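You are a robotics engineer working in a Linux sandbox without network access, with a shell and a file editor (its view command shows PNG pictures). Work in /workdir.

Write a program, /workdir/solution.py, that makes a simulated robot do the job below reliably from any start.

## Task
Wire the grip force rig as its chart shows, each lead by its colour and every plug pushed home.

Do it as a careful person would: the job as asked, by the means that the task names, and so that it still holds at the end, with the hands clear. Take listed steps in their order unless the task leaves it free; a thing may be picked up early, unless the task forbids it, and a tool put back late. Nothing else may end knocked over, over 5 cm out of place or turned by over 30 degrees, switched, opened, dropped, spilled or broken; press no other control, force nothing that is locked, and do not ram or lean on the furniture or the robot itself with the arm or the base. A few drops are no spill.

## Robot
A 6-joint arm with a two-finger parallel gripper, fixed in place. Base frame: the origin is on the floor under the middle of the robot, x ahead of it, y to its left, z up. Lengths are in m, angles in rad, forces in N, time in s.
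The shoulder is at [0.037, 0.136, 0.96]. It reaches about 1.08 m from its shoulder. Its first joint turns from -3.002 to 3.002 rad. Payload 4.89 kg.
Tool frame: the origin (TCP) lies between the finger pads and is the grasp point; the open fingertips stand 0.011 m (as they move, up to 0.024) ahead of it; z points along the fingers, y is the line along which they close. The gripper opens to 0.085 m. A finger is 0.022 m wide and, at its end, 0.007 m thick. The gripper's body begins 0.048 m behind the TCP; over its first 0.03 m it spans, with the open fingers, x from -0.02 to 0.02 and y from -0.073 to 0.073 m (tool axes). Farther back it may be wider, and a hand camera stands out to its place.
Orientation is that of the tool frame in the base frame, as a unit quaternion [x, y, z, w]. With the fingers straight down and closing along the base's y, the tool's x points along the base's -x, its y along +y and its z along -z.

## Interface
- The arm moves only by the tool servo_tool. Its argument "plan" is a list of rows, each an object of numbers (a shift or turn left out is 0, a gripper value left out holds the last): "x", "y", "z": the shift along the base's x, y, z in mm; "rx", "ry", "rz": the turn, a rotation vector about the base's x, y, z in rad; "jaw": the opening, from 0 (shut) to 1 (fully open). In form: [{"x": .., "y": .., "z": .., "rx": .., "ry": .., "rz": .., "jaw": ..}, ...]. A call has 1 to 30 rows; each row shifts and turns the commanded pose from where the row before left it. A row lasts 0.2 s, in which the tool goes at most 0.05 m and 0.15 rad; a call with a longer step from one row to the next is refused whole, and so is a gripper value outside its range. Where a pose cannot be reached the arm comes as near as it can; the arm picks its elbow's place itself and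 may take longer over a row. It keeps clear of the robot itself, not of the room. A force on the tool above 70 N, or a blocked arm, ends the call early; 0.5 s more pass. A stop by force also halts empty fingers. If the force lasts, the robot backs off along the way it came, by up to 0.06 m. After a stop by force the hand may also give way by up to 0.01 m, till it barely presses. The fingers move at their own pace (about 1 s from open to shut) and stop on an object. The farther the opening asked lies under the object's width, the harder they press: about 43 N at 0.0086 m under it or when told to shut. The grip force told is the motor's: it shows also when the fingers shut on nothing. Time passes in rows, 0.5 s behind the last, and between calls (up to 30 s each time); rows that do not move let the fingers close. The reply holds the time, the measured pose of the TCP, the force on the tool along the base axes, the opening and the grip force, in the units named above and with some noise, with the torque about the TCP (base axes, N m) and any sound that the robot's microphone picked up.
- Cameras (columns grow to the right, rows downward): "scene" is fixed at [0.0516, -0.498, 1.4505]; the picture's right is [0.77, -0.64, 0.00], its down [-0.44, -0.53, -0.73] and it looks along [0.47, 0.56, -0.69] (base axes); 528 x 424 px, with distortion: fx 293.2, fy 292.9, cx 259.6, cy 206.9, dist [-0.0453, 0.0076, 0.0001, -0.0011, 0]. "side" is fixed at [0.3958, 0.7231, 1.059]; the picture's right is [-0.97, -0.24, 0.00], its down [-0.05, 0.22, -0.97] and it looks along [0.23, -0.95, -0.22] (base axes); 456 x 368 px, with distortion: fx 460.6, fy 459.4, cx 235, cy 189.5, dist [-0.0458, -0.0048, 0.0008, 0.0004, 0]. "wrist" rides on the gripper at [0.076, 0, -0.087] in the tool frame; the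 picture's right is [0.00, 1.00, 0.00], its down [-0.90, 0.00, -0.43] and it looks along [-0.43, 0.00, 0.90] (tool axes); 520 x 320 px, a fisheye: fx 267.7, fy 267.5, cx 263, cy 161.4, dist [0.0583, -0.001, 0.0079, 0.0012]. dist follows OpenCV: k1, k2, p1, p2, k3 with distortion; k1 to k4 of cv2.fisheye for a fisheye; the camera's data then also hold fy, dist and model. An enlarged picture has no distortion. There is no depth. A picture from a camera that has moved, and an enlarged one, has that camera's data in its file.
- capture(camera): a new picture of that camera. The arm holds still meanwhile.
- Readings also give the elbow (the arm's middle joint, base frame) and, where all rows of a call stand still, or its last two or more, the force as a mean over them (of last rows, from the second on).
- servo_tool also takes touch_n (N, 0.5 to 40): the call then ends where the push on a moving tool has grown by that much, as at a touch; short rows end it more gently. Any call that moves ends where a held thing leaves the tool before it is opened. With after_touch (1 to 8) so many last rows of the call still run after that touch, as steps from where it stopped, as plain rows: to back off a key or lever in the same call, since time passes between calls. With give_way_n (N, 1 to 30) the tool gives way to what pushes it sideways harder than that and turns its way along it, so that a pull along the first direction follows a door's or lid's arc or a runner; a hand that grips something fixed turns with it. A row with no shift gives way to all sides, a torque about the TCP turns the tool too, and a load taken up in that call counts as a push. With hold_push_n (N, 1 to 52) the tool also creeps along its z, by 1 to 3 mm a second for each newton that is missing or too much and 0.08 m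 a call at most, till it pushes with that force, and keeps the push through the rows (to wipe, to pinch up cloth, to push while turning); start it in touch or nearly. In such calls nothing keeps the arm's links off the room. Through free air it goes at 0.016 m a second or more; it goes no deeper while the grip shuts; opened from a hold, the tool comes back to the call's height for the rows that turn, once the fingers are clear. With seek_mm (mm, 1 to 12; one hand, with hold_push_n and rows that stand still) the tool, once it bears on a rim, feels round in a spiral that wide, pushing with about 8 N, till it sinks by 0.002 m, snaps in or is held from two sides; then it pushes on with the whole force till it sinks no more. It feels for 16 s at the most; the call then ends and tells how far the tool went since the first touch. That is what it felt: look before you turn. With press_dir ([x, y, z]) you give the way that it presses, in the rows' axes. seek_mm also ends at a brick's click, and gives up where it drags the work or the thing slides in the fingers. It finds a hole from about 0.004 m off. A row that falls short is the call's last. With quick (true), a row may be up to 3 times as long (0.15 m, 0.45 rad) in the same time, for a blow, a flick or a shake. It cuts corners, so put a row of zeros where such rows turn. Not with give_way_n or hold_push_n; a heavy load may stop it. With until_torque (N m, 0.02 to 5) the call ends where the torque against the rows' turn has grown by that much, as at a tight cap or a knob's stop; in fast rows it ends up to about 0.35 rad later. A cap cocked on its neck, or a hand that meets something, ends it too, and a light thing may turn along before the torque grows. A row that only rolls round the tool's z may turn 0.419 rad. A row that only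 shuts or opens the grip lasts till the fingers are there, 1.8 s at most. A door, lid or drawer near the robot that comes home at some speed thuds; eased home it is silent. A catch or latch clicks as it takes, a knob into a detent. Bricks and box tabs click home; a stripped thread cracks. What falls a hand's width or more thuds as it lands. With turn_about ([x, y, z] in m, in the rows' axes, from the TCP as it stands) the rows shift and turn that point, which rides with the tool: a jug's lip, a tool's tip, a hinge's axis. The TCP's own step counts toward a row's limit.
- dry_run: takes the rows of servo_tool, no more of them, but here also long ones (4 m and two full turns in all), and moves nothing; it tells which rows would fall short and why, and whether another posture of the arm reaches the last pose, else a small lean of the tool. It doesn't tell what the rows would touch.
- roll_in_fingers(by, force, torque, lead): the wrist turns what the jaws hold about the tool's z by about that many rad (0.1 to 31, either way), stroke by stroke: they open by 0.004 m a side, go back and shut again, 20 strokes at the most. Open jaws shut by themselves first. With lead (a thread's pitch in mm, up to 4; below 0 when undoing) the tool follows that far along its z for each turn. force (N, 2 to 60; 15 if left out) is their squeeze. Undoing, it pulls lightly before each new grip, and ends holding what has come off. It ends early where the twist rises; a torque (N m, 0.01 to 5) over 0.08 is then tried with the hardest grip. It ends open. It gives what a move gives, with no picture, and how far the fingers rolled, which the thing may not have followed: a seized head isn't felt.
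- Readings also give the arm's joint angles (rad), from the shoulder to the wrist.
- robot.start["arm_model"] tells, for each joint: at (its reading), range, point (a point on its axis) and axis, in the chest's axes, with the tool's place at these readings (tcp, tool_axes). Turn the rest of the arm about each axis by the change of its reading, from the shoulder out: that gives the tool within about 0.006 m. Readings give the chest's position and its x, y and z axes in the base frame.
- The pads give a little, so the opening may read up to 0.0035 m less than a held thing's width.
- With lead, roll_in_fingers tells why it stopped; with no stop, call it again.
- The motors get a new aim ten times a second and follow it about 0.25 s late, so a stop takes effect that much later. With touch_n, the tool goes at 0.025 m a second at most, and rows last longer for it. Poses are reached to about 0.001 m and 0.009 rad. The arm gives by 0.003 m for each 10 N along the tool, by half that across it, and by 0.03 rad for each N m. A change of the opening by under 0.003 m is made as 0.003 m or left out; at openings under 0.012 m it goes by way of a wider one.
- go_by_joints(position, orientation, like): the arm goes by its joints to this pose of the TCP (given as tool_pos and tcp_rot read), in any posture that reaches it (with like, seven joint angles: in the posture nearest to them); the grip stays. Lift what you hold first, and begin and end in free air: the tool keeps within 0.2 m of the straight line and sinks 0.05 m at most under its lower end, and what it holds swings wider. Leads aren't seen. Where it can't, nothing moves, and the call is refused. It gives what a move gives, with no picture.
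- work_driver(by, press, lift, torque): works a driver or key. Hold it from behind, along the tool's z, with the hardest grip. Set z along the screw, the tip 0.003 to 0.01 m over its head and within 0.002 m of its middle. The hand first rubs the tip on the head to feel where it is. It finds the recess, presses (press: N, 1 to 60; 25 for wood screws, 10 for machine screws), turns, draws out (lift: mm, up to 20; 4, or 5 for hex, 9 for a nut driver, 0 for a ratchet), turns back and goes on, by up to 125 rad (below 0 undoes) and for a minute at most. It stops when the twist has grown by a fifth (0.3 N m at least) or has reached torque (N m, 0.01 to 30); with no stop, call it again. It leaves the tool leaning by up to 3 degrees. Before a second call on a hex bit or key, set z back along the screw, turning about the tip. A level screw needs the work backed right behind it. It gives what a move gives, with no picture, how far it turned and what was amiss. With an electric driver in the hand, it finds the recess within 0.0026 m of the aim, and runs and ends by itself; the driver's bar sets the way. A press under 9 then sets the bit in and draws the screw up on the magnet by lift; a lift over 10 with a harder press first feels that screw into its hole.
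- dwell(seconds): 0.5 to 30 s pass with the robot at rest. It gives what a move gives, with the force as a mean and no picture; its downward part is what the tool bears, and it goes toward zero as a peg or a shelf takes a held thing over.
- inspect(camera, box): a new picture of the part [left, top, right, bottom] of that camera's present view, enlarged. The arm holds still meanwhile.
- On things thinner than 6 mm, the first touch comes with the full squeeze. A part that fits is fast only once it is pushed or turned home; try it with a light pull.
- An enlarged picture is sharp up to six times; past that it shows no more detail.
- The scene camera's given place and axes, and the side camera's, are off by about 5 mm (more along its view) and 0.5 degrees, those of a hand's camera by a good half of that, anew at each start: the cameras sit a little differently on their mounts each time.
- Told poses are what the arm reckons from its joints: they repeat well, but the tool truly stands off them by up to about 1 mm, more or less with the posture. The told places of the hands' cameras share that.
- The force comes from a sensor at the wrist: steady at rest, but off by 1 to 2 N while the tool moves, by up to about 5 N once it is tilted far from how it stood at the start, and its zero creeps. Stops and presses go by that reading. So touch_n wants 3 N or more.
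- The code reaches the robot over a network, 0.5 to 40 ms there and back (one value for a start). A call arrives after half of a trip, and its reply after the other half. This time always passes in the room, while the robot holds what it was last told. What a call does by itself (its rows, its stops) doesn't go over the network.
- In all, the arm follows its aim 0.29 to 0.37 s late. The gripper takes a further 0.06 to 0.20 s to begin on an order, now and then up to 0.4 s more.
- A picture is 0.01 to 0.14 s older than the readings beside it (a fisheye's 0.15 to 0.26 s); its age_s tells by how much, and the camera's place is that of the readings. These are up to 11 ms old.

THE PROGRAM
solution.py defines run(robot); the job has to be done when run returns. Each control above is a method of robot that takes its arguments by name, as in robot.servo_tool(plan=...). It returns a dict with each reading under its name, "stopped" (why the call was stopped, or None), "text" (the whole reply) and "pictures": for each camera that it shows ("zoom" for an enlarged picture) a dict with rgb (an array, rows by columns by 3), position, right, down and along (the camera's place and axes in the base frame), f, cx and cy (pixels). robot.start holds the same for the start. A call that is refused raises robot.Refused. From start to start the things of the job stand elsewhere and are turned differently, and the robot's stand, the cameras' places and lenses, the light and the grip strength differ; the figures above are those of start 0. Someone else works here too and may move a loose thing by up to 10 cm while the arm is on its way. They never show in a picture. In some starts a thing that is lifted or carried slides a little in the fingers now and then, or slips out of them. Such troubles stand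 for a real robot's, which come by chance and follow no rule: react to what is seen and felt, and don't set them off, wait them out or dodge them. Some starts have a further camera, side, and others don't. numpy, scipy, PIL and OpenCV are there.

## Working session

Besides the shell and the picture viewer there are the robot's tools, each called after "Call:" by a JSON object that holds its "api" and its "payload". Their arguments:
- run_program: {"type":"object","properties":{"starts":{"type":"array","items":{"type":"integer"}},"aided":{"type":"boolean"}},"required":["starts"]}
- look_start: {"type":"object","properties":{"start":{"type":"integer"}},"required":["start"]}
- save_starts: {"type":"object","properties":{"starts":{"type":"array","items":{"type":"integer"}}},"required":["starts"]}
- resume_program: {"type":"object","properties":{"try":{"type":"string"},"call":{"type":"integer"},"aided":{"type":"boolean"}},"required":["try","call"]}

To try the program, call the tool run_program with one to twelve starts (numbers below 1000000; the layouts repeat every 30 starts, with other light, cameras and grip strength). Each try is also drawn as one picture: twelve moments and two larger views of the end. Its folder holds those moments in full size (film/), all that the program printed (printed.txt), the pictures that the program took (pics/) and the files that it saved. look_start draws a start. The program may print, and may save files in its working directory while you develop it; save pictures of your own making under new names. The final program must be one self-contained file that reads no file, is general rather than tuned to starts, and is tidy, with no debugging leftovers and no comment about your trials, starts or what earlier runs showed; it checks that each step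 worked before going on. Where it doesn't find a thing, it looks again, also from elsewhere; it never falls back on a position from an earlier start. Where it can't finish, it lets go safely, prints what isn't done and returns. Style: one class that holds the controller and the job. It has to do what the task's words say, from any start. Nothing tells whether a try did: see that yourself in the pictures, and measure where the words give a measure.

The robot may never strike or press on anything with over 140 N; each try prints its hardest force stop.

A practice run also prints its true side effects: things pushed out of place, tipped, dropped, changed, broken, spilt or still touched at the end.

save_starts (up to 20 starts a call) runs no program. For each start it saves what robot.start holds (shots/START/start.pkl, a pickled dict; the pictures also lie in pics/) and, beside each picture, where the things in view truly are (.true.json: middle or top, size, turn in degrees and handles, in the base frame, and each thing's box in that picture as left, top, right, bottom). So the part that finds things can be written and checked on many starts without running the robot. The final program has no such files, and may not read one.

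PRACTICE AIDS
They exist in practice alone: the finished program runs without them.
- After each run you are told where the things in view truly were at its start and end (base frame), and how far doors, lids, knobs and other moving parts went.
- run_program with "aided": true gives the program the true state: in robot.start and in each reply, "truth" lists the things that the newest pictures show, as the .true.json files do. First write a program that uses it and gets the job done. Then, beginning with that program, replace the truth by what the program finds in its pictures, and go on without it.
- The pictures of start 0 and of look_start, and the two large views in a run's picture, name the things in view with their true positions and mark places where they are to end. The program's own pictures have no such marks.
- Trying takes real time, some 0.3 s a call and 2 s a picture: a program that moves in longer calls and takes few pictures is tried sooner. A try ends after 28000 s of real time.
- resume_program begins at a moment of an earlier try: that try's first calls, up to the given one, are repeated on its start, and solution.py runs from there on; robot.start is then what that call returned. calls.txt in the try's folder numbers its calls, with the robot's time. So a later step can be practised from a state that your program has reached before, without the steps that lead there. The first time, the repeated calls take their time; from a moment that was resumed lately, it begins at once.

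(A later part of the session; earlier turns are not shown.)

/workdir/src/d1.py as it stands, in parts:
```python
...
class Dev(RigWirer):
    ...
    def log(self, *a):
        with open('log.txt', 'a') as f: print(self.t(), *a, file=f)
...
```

View /workdir/tmp/m.png

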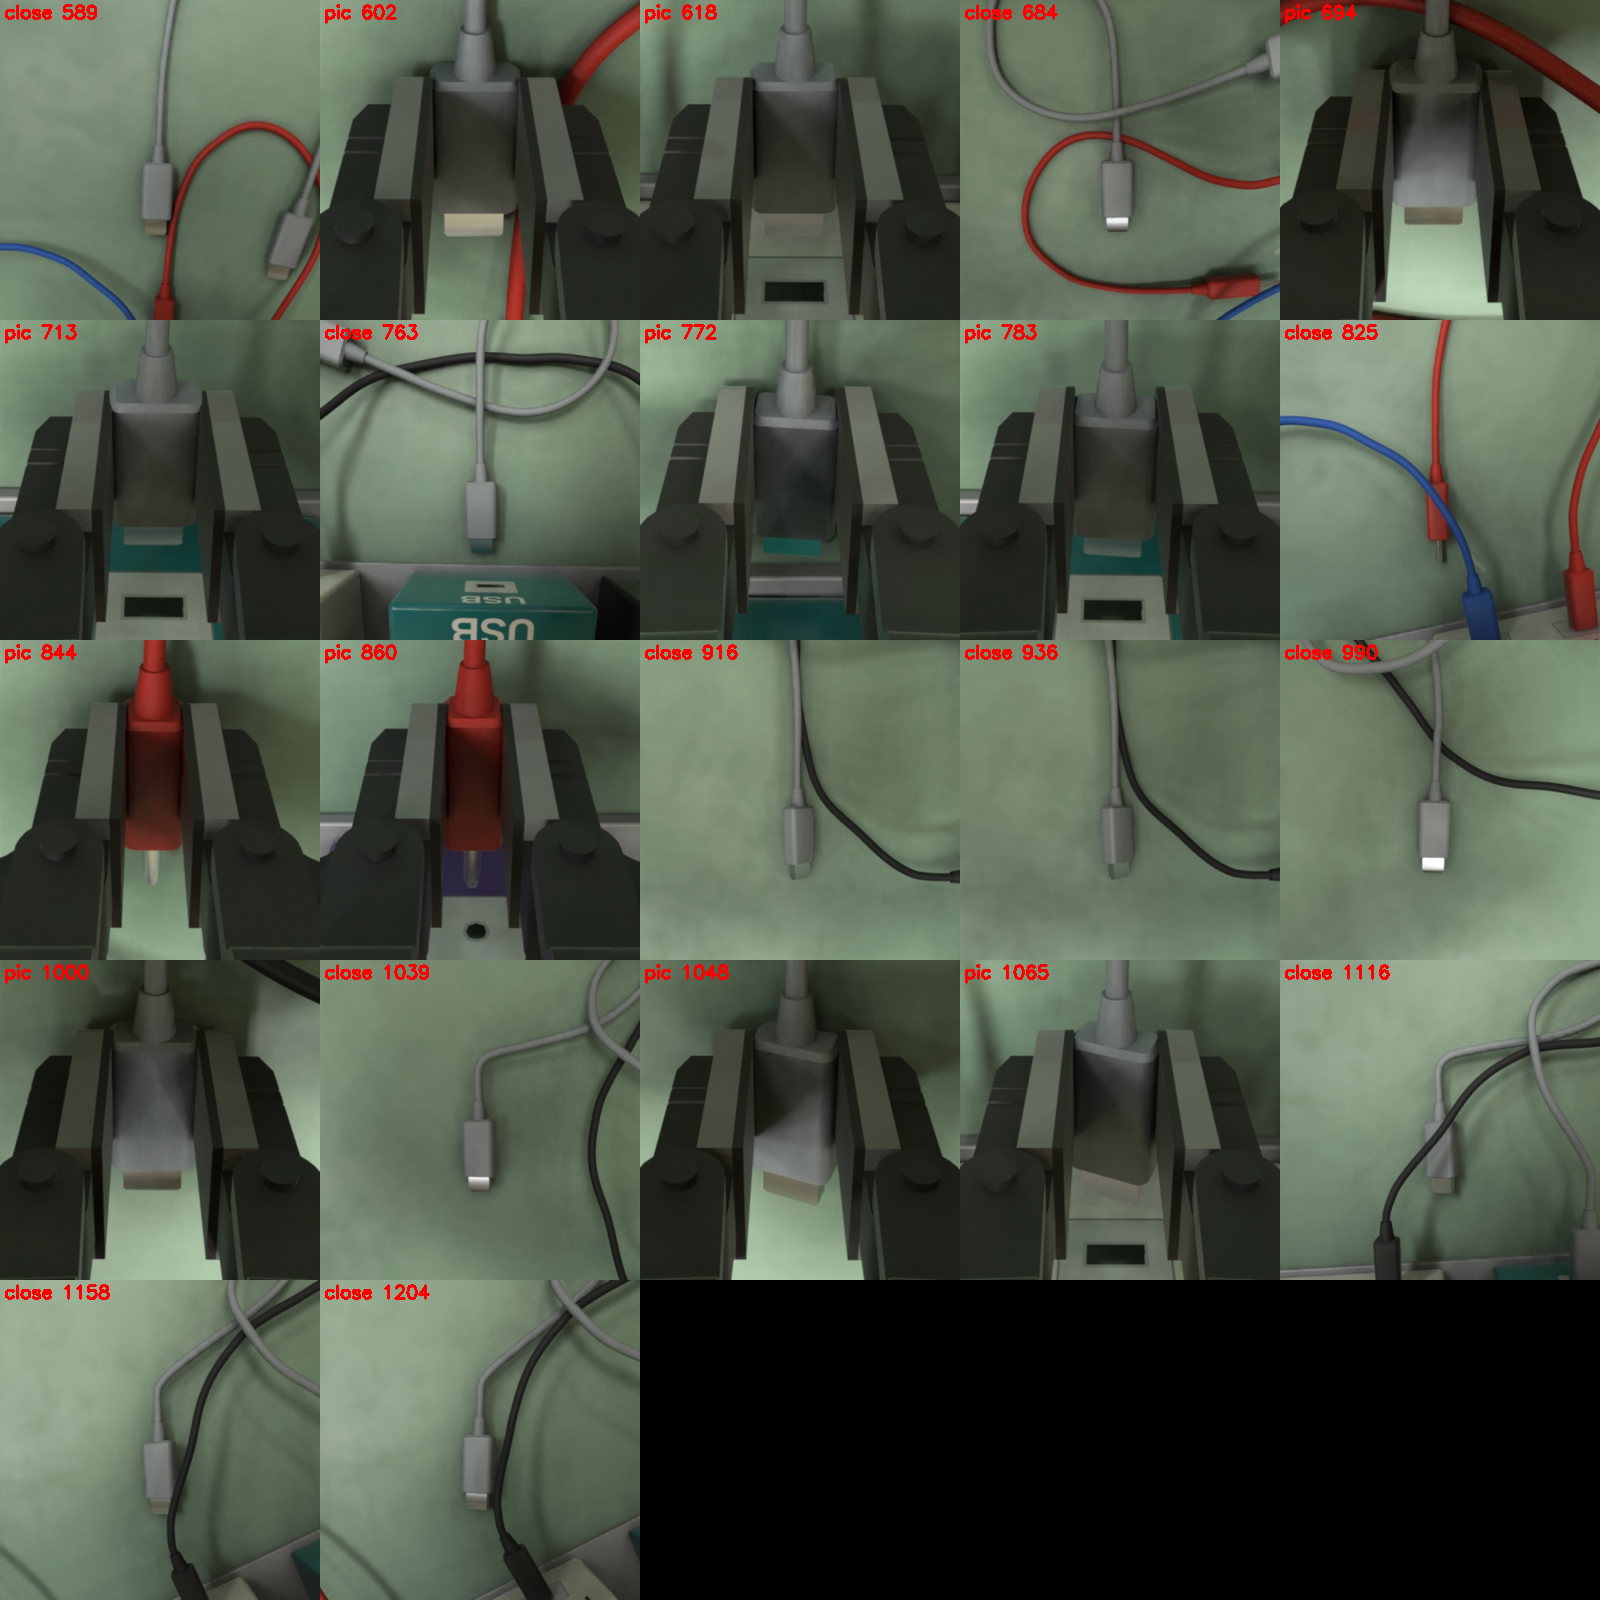

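```bash
cd /workdir && grep -n -A14 '^BODY_LENGTH' src/p2.py; cat > tmp/t21.py <<'E'
import glob,re,numpy as np
rows=[]
for f in sorted(glob.glob('runs/01[456]_*/log.txt')):
    col=None; see=None
    for l in open(f):
        w=l.split()
        if len(w)>2 and w[1]=='plug': col=w[2]; cr='crowded' in l
        if ' see ' in l: see=l
        if ' push ' in l:
            st=re.findall(r'(SEEK)?(-?\d+\.\d)/(-?\d+)(!?)',l.split('[')[0])
            g=np.array([float(s[1]) for s in st]); F=np.array([float(s[2]) for s in st])
            k=next((i for i,s in enumerate(st) if s[3]),len(st))
            pk=F[:k+1].max()
            t=re.search(r'\[([-\d.]+), ([-\d.]+), ([-\d.]+), (\d+)\]',see)
            rows.append((col,pk,f[5:16],w[0],cr,t and t.groups(),' '.join(l.split('[')[0].split()[2:11]),l.split()[-1]))
for c in ('grey','blue','black','red','yellow'):
    R=[r for r in rows if r[0]==c]
    print(c,len(R),np.percentile([r[1] for r in R],[0,25,50,75,90,100]))
    for r in sorted(R,key=lambda r:-r[1])[:12 if c in('grey','blue') else 4]: print('  ',*r[1:])
E
python tmp/t21.py
```

```text
12:BODY_LENGTH = 0.030
13-SLEEVE_LENGTH = 0.009
14-SLEEVE_WIDTH = 0.008
15-CORD_WIDTH = 0.005
16-MAP_HEIGHT = 0.009          # top views are drawn on the plane this far over the table
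17-MAP_STEP = 0.001
18-PLUG_ANGLES = np.radians(np.arange(-180, 180, 3))
19-
20-
21-def ramp(values, low, high):
22-    return np.clip((values - low) / (high - low), 0, 1)
23-
24-
25-def local_median(values):
26-    """The median over some six centimetres round each pixel, of values that lie near their overall median."""
grey 57 [ 8.  13.  16.  20.  28.8 53. ]
   53.0 016_start17 1090 False ('19.6', '0.1', '19.2', '90') 5.0/7 5.0/15 4.9/19 4.8/26 4.6/31 3.3/36 2.2/37 -0.9/33 -4.4/29 False
   40.0 016_start17 736 False ('17.4', '-0.2', '19.9', '85') 4.9/8 4.7/15 4.7/18 4.9/25 4.7/33 4.0/37 2.5/38 1.0/39 -0.8/39 False
   39.0 016_start27 782 False ('18.3', '0.3', '18.9', '87') 6.3/6 6.2/13 6.1/20 6.0/26 5.8/32 5.6/35 4.2/37 3.0/39 -6.7/19! True
   35.0 015_start9/ 558 False ('18.8', '0.9', '19.6', '86') 4.5/4 3.8/9 3.3/13 2.7/18 1.9/22 -0.5/24 -0.7/26 -1.0/33 -2.4/35! True
   33.0 016_start17 634 True ('19.3', '-0.3', '24.5', '90') 5.7/3 5.1/9 4.6/14 3.9/19 3.6/24 2.5/30 2.3/33 -9.9/0 False
   33.0 016_start17 802 False ('20.8', '0.3', '18.8', '85') 5.0/4 4.1/9 3.9/14 3.8/20 3.4/27 2.6/33 -2.0/27 -3.3/24! -3.5/30 True
   26.0 014_start11 437 False ('20.8', '-0.7', '21.0', '91') 7.2/5 5.9/10 5.4/14 5.5/19 3.5/20 3.3/26 -1.0/23! -1.1/26 -0.7/1 True
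   25.0 015_start3/ 520 False ('20.0', '-0.2', '20.6', '90') 5.8/3 5.3/9 4.0/13 2.9/16 2.8/19 2.7/25 -2.0/21! -2.1/26 -1.7/3 True
   25.0 015_start9/ 634 False ('19.2', '1.0', '20.7', '90') 6.9/4 6.0/8 4.8/12 3.6/15 3.5/19 3.3/25 -0.4/20! -0.5/26 -0.2/5 True
   24.0 015_start8/ 437 False ('21.4', '1.0', '20.6', '90') 6.0/3 5.6/9 4.6/11 3.3/15 3.2/18 2.9/24 -1.1/19! -1.2/25 -0.9/5 True
   22.0 015_start12 924 False ('18.5', '-0.2', '21.4', '88') 6.0/3 5.0/5 4.5/11 3.8/14 2.9/19 1.9/22 -1.1/20! -1.6/25 -2.3/31 True
   21.0 015_start2/ 334 False ('21.6', '1.1', '22.0', '100') 7.3/4 7.0/13 7.4/2 SEEK2.7/8 2.6/7 2.4/12 0.6/16 0.5/21 -3.2/21! True
blue 55 [ 9. 11. 13. 17. 21. 44.]
   44.0 016_start23 1013 False ('21.6', '-0.0', '16.2', '88') 8.4/7 8.3/15 8.3/19 8.0/25 6.8/28 6.1/30 5.2/34 4.6/37 3.5/40 False
   35.0 016_start23 2112 False ('20.6', '-0.9', '14.9', '81') 6.1/7 5.5/10 5.3/17 5.3/24 5.2/28 4.8/34 2.3/34 1.1/35 -1.4/34 False
   26.0 016_start24 731 True ('20.9', '-0.2', '21.0', '90') 9.4/3 8.3/5 6.0/5 5.0/8 4.2/14 3.3/17 3.2/22 3.0/26 -1.3/21! True
   24.0 016_start19 937 False ('19.5', '-0.4', '18.9', '99') 11.5/7 11.4/12 11.5/5 11.8/0 SEEK4.7/7 4.6/6 4.5/10 3.2/16 2.2/21 True
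   22.0 016_start17 436 False ('20.1', '-0.1', '19.5', '90') 6.2/0 5.7/5 4.8/8 4.0/13 2.9/17 2.8/22 -1.0/18! -1.0/22 -0.8/3 True
   21.0 016_start22 487 False ('23.4', '-0.2', '18.9', '90') 9.2/4 8.2/5 5.8/5 5.0/11 4.6/14 3.5/16 3.3/21 -1.2/15! -1.3/22 True
   21.0 016_start26 479 False ('20.0', '0.9', '18.8', '90') 5.7/0 5.2/7 4.2/11 3.5/15 1.7/17 1.5/21 -0.6/21! -1.2/26 -1.2/1 True
   20.0 015_start9/ 980 False ('20.3', '0.4', '18.3', '88') 9.1/4 8.0/5 5.8/4 4.9/9 3.9/14 3.4/17 2.4/20 -0.8/20! -1.3/23 True
   20.0 016_start16 505 False ('19.0', '0.3', '19.9', '90') 7.8/5 5.8/5 5.2/7 4.4/12 3.1/17 0.9/20 -1.4/14! -1.7/19 -1.5/3 True
   20.0 016_start25 267 False ('18.7', '-0.3', '19.1', '90') 7.8/3 7.3/7 5.1/6 4.1/11 3.2/14 3.1/20 -1.3/17! -1.6/20 -1.4/1 True
   18.0 015_start8/ 244 False ('20.3', '0.4', '18.9', '90') 9.3/3 7.2/4 5.8/5 5.1/8 3.7/12 3.5/18 0.2/16! -0.8/15 -0.9/23 True
   17.0 014_start21 323 False ('19.2', '-0.2', '18.5', '90') 9.3/2 8.1/5 5.8/4 4.7/8 4.1/12 1.5/14 0.9/14 -1.1/17! -1.1/22 True
black 54 [ 9.   12.   14.   16.75 19.7  24.  ]
   24.0 016_start18 680 False ('18.5', '-0.1', '20.1', '90') 6.9/5 6.0/8 5.0/10 4.1/16 3.4/20 2.7/24 -1.1/19! -1.1/26 -0.8/2 True
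   21.0 014_start21 735 False ('19.0', '-0.5', '20.5', '90') 5.0/0 4.8/8 4.0/12 3.4/16 2.2/21 -1.1/17! -1.6/22 -1.6/27 -1.3/2 True
   21.0 015_start7/ 248 False ('21.2', '-0.3', '18.9', '90') 6.3/3 6.1/9 5.0/12 4.2/16 3.2/21 0.3/17! -0.6/19 -0.7/25 -0.4/4 True
   20.0 015_start1/ 234 False ('18.4', '0.5', '20.3', '90') 6.3/2 5.5/9 4.9/12 4.0/16 2.9/20 -0.5/17! -0.8/20 -0.6/3 -0.5/-2 True
red 54 [ 9. 10. 14. 17. 19. 20.]
   20.0 014_start10 251 False ('18.7', '-0.3', '20.8', '90') 10.0/1 9.0/5 7.9/8 5.2/6 4.5/10 4.0/14 2.8/19 0.3/20 -1.5/18! True
   20.0 015_start6/ 115 False ('21.9', '0.1', '19.4', '90') 8.5/4 7.0/7 5.8/6 5.0/11 4.0/16 3.3/20 0.4/19 -1.0/18! -1.3/25 True
   19.0 015_start13 544 False ('20.4', '-0.4', '19.9', '90') 9.0/4 7.8/8 5.8/7 4.8/11 3.8/15 3.2/18 0.8/19 -0.9/18! -1.3/24 True
   19.0 015_start13 610 False ('19.1', '0.1', '20.5', '90') 9.6/2 8.5/5 6.4/6 5.2/8 4.5/10 3.7/15 2.6/19 -0.1/16! -1.3/18 True
yellow 54 [ 9.   10.25 13.   16.   19.   24.  ]
   24.0 015_start12 126 False ('20.0', '-0.3', '20.5', '90') 9.7/4 8.8/9 6.1/7 5.5/10 4.4/15 3.9/19 3.1/24 -0.8/18! -1.0/27 True
   22.0 016_start25 196 False ('19.7', '-0.3', '20.7', '90') 9.4/3 8.6/6 7.4/8 5.0/6 4.1/10 3.7/15 2.4/18 1.9/22 -1.7/17! True
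   21.0 016_start26 120 True ('19.1', '-0.0', '23.6', '90') 9.0/5 7.7/8 4.9/6 4.3/10 3.8/13 2.7/18 2.2/21 -1.6/15! -1.8/21 True
   20.0 015_start9/ 696 False ('18.6', '0.5', '21.2', '90') 11.8/5 9.5/4 8.4/7 6.1/5 5.3/8 4.6/12 3.5/17 3.0/20 -0.9/15! True
```

```bash
cd /workdir && sed -n 1,11p src/p2.py; sed -n 24,200p src/p2.py
```

```text
# ---------------------------------------------------------------- leads on the table
# A spot is a place on the table, along the rig and out from its face; an angle is 0 toward the rig, leftward positive.

COLOURS = ("black", "grey", "red", "blue", "yellow")
PLUGS = {   # the body's width and height and the length and width of the pin in front of it
    "barrel": SimpleNamespace(width=0.013, height=0.012, pin=0.0095, pin_width=0.0055),
    "flat": SimpleNamespace(width=0.017, height=0.010, pin=0.009, pin_width=0.012),
    "square": SimpleNamespace(width=0.015, height=0.013, pin=0.013, pin_width=0.012),
    "jack": SimpleNamespace(width=0.012, height=0.012, pin=0.014, pin_width=0.0035)}

def local_median(values):
    """The median over some six centimetres round each pixel, of values that lie near their overall median."""
    middle = np.median(values)
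    coarse = cv2.resize(values - middle, None, fx=0.5, fy=0.5, interpolation=cv2.INTER_AREA)
    gain = 120 / np.clip(np.percentile(abs(coarse), 90), 0.2, None)
    coarse = cv2.medianBlur(np.clip(128.5 + gain * coarse, 0, 255).astype(np.uint8), 31).astype(np.float32)
    return middle + (cv2.resize(cv2.GaussianBlur(coarse, (0, 0), 1.5), values.shape[::-1]) - 128) / gain


def tints(image):
    """Lightness, lack of green, and red over blue, as logarithms: shade changes only the first."""
    red, green, blue = np.moveaxis(np.log(image + 4), -1, 0)
    return (red + green + blue) / 3, (red + blue) / 2 - green, red - blue


def colour_shares(image):
    """How much each pixel of a top view looks like each lead colour, judged against the table round it."""
    channels = tints(cv2.GaussianBlur(image, (0, 0), 0.5))
    grounds = [local_median(channel) for channel in channels]
    light, ungreen, warm = (channel - ground for channel, ground in zip(channels, grounds))
    table = ramp(-grounds[1], 0.04, 0.08)
    red = ramp(ungreen, 0.25, 0.45) * ramp(warm, 0.2, 0.5)
    blue = ramp(-warm, 0.3, 0.6)
    yellow = ramp(warm, 0.45, 0.8) * ramp(-ungreen, -0.05, 0.05)
    plain = ramp(cv2.GaussianBlur(ungreen, (0, 0), 0.5), 0.035, 0.085) * ramp(-abs(warm), -0.3, -0.18)
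    black = np.maximum(plain * ramp(-light, 0.15, 0.3), ramp(-light, 0.75, 0.95) * ramp(-abs(warm), -0.3, -0.18))
    grey = plain * ramp(light, -0.3, -0.15)
    return {colour: share * table for colour, share in zip(COLOURS, (black, grey, red, blue, yellow))}


def spots_round(spot, angle, ahead, left):
    """The spots that lie so far ahead and to the left of a spot, for something that points at that angle."""
    ahead, left = np.broadcast_arrays(ahead, left)
    return spot + np.stack([left * -np.cos(angle) - ahead * np.sin(angle),
                            left * np.sin(angle) - ahead * np.cos(angle)], axis=-1)


def sample(top, layer, spots):
    """A layer of a top view at those spots; nought outside it."""
    cells = (np.asarray(spots) - top.corner) / MAP_STEP
    return map_coordinates(layer, [cells[..., 1], cells[..., 0]], order=1)


def top_view(views, rig, low, high, seated, height=MAP_HEIGHT):
    """The leads on the table between two spots, each part as the view from most nearly above shows it.

    The seated plugs, given as their colours by socket, are left out.
    """
    alongs, outs = span(low[0], high[0], MAP_STEP), span(max(low[1], 0.0), high[1], MAP_STEP)
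    spots = np.stack(np.meshgrid(alongs, outs), axis=-1)
    top = SimpleNamespace(corner=spots[0, 0], spots=spots, seen=np.zeros(spots.shape[:2], np.float32),
                          shares={colour: np.zeros(spots.shape[:2], np.float32) for colour in COLOURS})
    nearest = np.full(spots.shape[:2], np.inf)
    for view in views:
        image, inside, clear = rectify(view, on_rig(rig, (0, 0), height), -leftward(rig[3]), -heading(rig[3]),
                                       alongs, outs)
        inside &= (clear | view.hand_open) & (outs[:, None] > RAIL_OUT + 0.002)
        if not inside.any():
            continue
        image[~inside] = np.median(image[inside], axis=0)
        eye = spot_of(rig, view.position)
        drop = view.position[2] - on_rig(rig, eye, height)[2]
        at_sockets = eye + (spots - eye) * (1 - (SOCKET_HEIGHT - height) / drop)
        shares = colour_shares(image)
        for socket, colour in seated.items():
            shares[colour] *= (abs(at_sockets[..., 0] - SOCKET_AT[socket]) > 0.012) | (at_sockets[..., 1] > 0.036)
        distance = np.where(inside, np.linalg.norm(spots - eye, axis=-1), np.inf)
        better = distance < nearest
        nearest[better] = distance[better]
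        for colour in COLOURS:
            top.shares[colour][better] = shares[colour][better]
    top.seen[np.isfinite(nearest)] = 1
    top.things = {colour: cv2.morphologyEx(share, cv2.MORPH_OPEN, np.ones((3, 3), np.uint8))
                  for colour, share in top.shares.items()}
    top.clutter = np.maximum.reduce(list(top.things.values()))
    top.bulky = np.maximum.reduce([cv2.morphologyEx(share, cv2.MORPH_OPEN, np.ones((7, 7), np.uint8))
                                   for share in top.shares.values()])
    return top


@lru_cache(maxsize=None)
def plug_templates(kind):
    """For each angle, weights that sum to one on a plug whose body's middle is at their centre."""
    shape, angles = PLUGS[kind], PLUG_ANGLES[:, None, None]
    columns, rows = np.meshgrid(span(-0.034, 0.034, MAP_STEP), span(-0.034, 0.034, MAP_STEP))
    ahead = -rows * np.cos(angles) - columns * np.sin(angles)
    aside = abs(rows * np.sin(angles) - columns * np.cos(angles))

    def box(rear, front, half_width):
        return np.clip(np.minimum.reduce([ahead - rear, front - ahead, half_width - aside]) / MAP_STEP + 0.5, 0, 1)

    half = BODY_LENGTH / 2
    solid = np.maximum(box(-half, half, shape.width / 2), box(-half - SLEEVE_LENGTH - 0.005, 0, 0.0025))
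    unsure = np.maximum(box(0, half + shape.pin, shape.pin_width / 2), box(-0.04, 0, 0.0042))
    empty = box(-half - 0.012, half + shape.pin + 0.003, shape.width / 2 + 0.004) * (1 - solid) * (1 - unsure)
    solid, empty = (part / part.sum(axis=(1, 2), keepdims=True) for part in (solid, empty))
    return (solid - empty).astype(np.float32)


def find_plugs(top, colour, kind):
    """The places where a plug of that colour and kind shows in a top view, the likeliest first."""
    templates, reach = plug_templates(kind), 9
    size = templates.shape[1]
    windows = sliding_window_view(np.pad(top.shares[colour], reach + size // 2), (size, size))
    bulk = cv2.GaussianBlur(top.shares[colour], (0, 0), 4, borderType=cv2.BORDER_CONSTANT)
    found = []
    while bulk.max() > 0.5 and len(found) < 16:
        row, column = np.unravel_index(bulk.argmax(), bulk.shape)
        cv2.circle(bulk, (int(column), int(row)), 16, 0.0, -1)
        near = windows[row:row + 2 * reach + 1, column:column + 2 * reach + 1]
        scores = np.tensordot(near, templates, axes=([2, 3], [1, 2]))
        down, right, turn = np.unravel_index(scores.argmax(), scores.shape)
        found.append(SimpleNamespace(colour=colour, kind=kind, score=scores.max(), angle=PLUG_ANGLES[turn],
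                                     spot=top.spots[row, column] + MAP_STEP * (np.array([right, down]) - reach)))
    plugs = []
    for plug in sorted(found, key=lambda plug: -plug.score):
        if plug.score > 0.5 and all(np.linalg.norm(plug.spot - other.spot) > 0.014 for other in plugs):
            plugs.append(plug)
    return plugs
```

```bash
cd /workdir && python - <<'E'
import cv2,numpy as np
fs=['runs/016_start23/top0551.png','runs/016_start23/top0624.png','runs/016_start23/top0674.png','runs/016_start23/top0745.png','runs/016_start23/top1170.png']
ims=[cv2.imread(f)[:260,250:950] for f in fs]
fs=['runs/016_start17/top0583.png']
import glob
g=sorted(glob.glob('runs/016_start17/top*.png')); g=[f for f in g if cv2.imread(f).shape[1]>500]
print([f[-8:-4] for f in g])
sel=[f for f in g if 570<int(f[-8:-4])<1000][:5]
im2=[cv2.imread(f)[:260,50:750] for f in sel]
print(sel)
cv2.imwrite('tmp/m.png',np.hstack([np.vstack([cv2.copyMakeBorder(i,2,2,2,2,0) for i in ims]),np.vstack([cv2.copyMakeBorder(i,2,2,2,2,0) for i in im2])]))
E
```

```text
['0042', '0069', '0117', '0185', '0253', '0313', '0383', '0454', '0518', '0585', '0677', '0757', '0821', '0908', '0928', '0981', '1033', '1111', '1153', '1198', '1236', '1276']
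['runs/016_start17/top0585.png', 'runs/016_start17/top0677.png', 'runs/016_start17/top0757.png', 'runs/016_start17/top0821.png', 'runs/016_start17/top0908.png']
```

View /workdir/tmp/m.png

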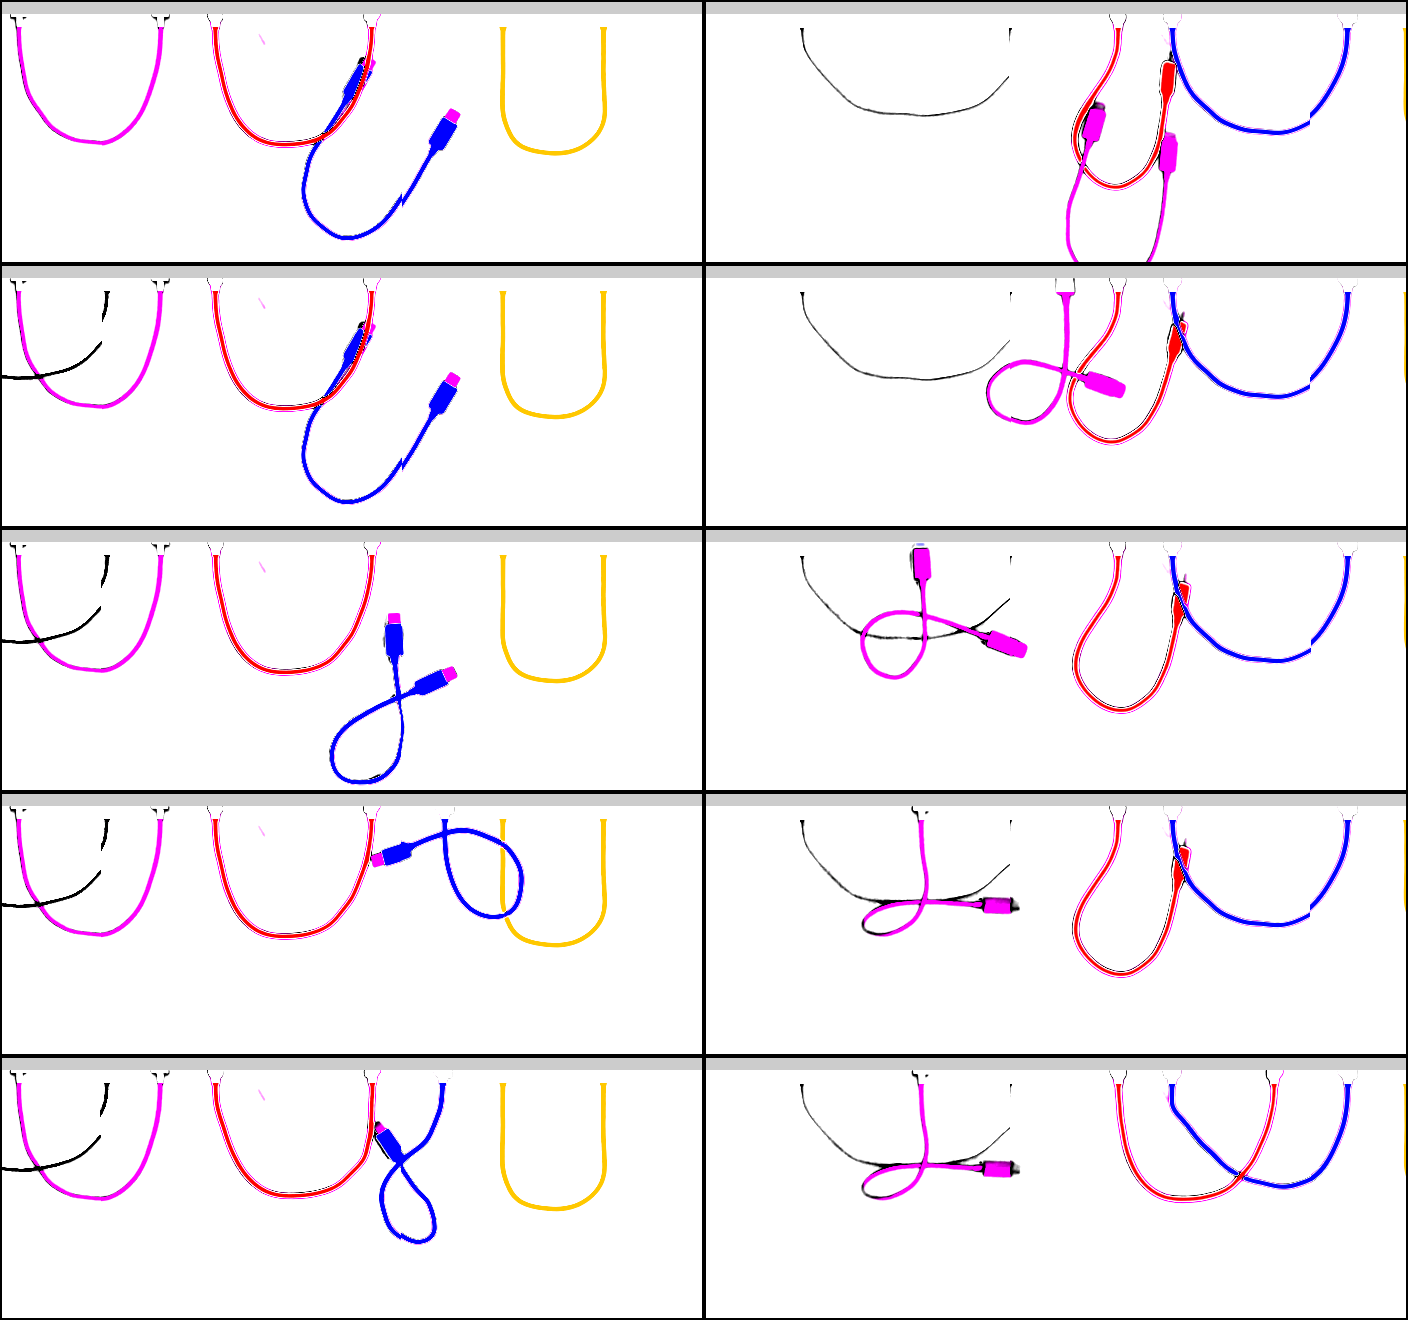

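```bash
cd /workdir && cat > tmp/t22.py <<'E'
import glob,re,numpy as np,collections
C=collections.defaultdict(collections.Counter)
for f in sorted(glob.glob('runs/01[23456]_*/log.txt')):
    col=None
    for l in open(f):
        w=l.split()
        if len(w)>2 and w[1]=='plug': col=w[2]
        m=re.search(r' see .*\] (0\.0\d+) \[',l)
        if m: C[col][float(m.group(1))]+=1
for c in C: print(c,sorted(C[c].items()))
E
python tmp/t22.py; cat tmp/ed.py; grep -n "def servo_row" -A8 src/p1.py; grep -n "def span" -A4 src/p1.py
```

```text
yellow [(0.0118, 4), (0.0119, 16), (0.012, 65), (0.0121, 16), (0.0122, 8)]
red [(0.0118, 4), (0.0119, 14), (0.012, 63), (0.0121, 15), (0.0122, 8), (0.0123, 2), (0.0124, 1), (0.0131, 1), (0.0137, 1)]
blue [(0.0147, 30), (0.0148, 35), (0.0149, 11), (0.015, 2), (0.0151, 5), (0.0152, 24), (0.0153, 3), (0.0161, 3), (0.0164, 1), (0.0168, 2)]
black [(0.0127, 20), (0.0128, 34), (0.0129, 26), (0.013, 3), (0.0131, 4), (0.0132, 9), (0.0133, 11), (0.0139, 2)]
grey [(0.0166, 6), (0.0167, 11), (0.0168, 56), (0.0169, 4), (0.017, 4), (0.0171, 2), (0.0172, 22), (0.0173, 9), (0.0175, 2), (0.0177, 2)]
def sub(f,*pairs):
    s=open(f).read()
    for a,b in zip(pairs[::2],pairs[1::2]):
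        assert a in s,(f,a)
        s=s.replace(a,b)
    open(f,'w').write(s)
def cut(f,a,b,new):
    s=open(f).read(); i=s.index(a); j=s.index(b,i) if b else len(s)
    open(f,'w').write(s[:i]+new+s[j:])
91:def servo_row(shift=(0, 0, 0), twist=(0, 0, 0), opening=None):
92-    row = dict(zip(("x", "y", "z", "rx", "ry", "rz"), map(float, [*np.multiply(shift, 1000), *twist])))
93-    return row if opening is None else {**row, "jaw": float(min(opening / FULL_OPENING, 1))}
94-
95-
96-def as_view(picture, mount_error, hand_open=False):
97-    """A picture with its camera, corrected by a small turn and shift in the camera's own axes."""
98-    axes = np.array([picture["right"], picture["down"], picture["along"]], float)
99-    return SimpleNamespace(
130:def span(low, high, step):
131-    return low + step * np.arange(int(round((high - low) / step)) + 1)
132-
133-
134-# ---------------------------------------------------------------- the rig and its chart
```

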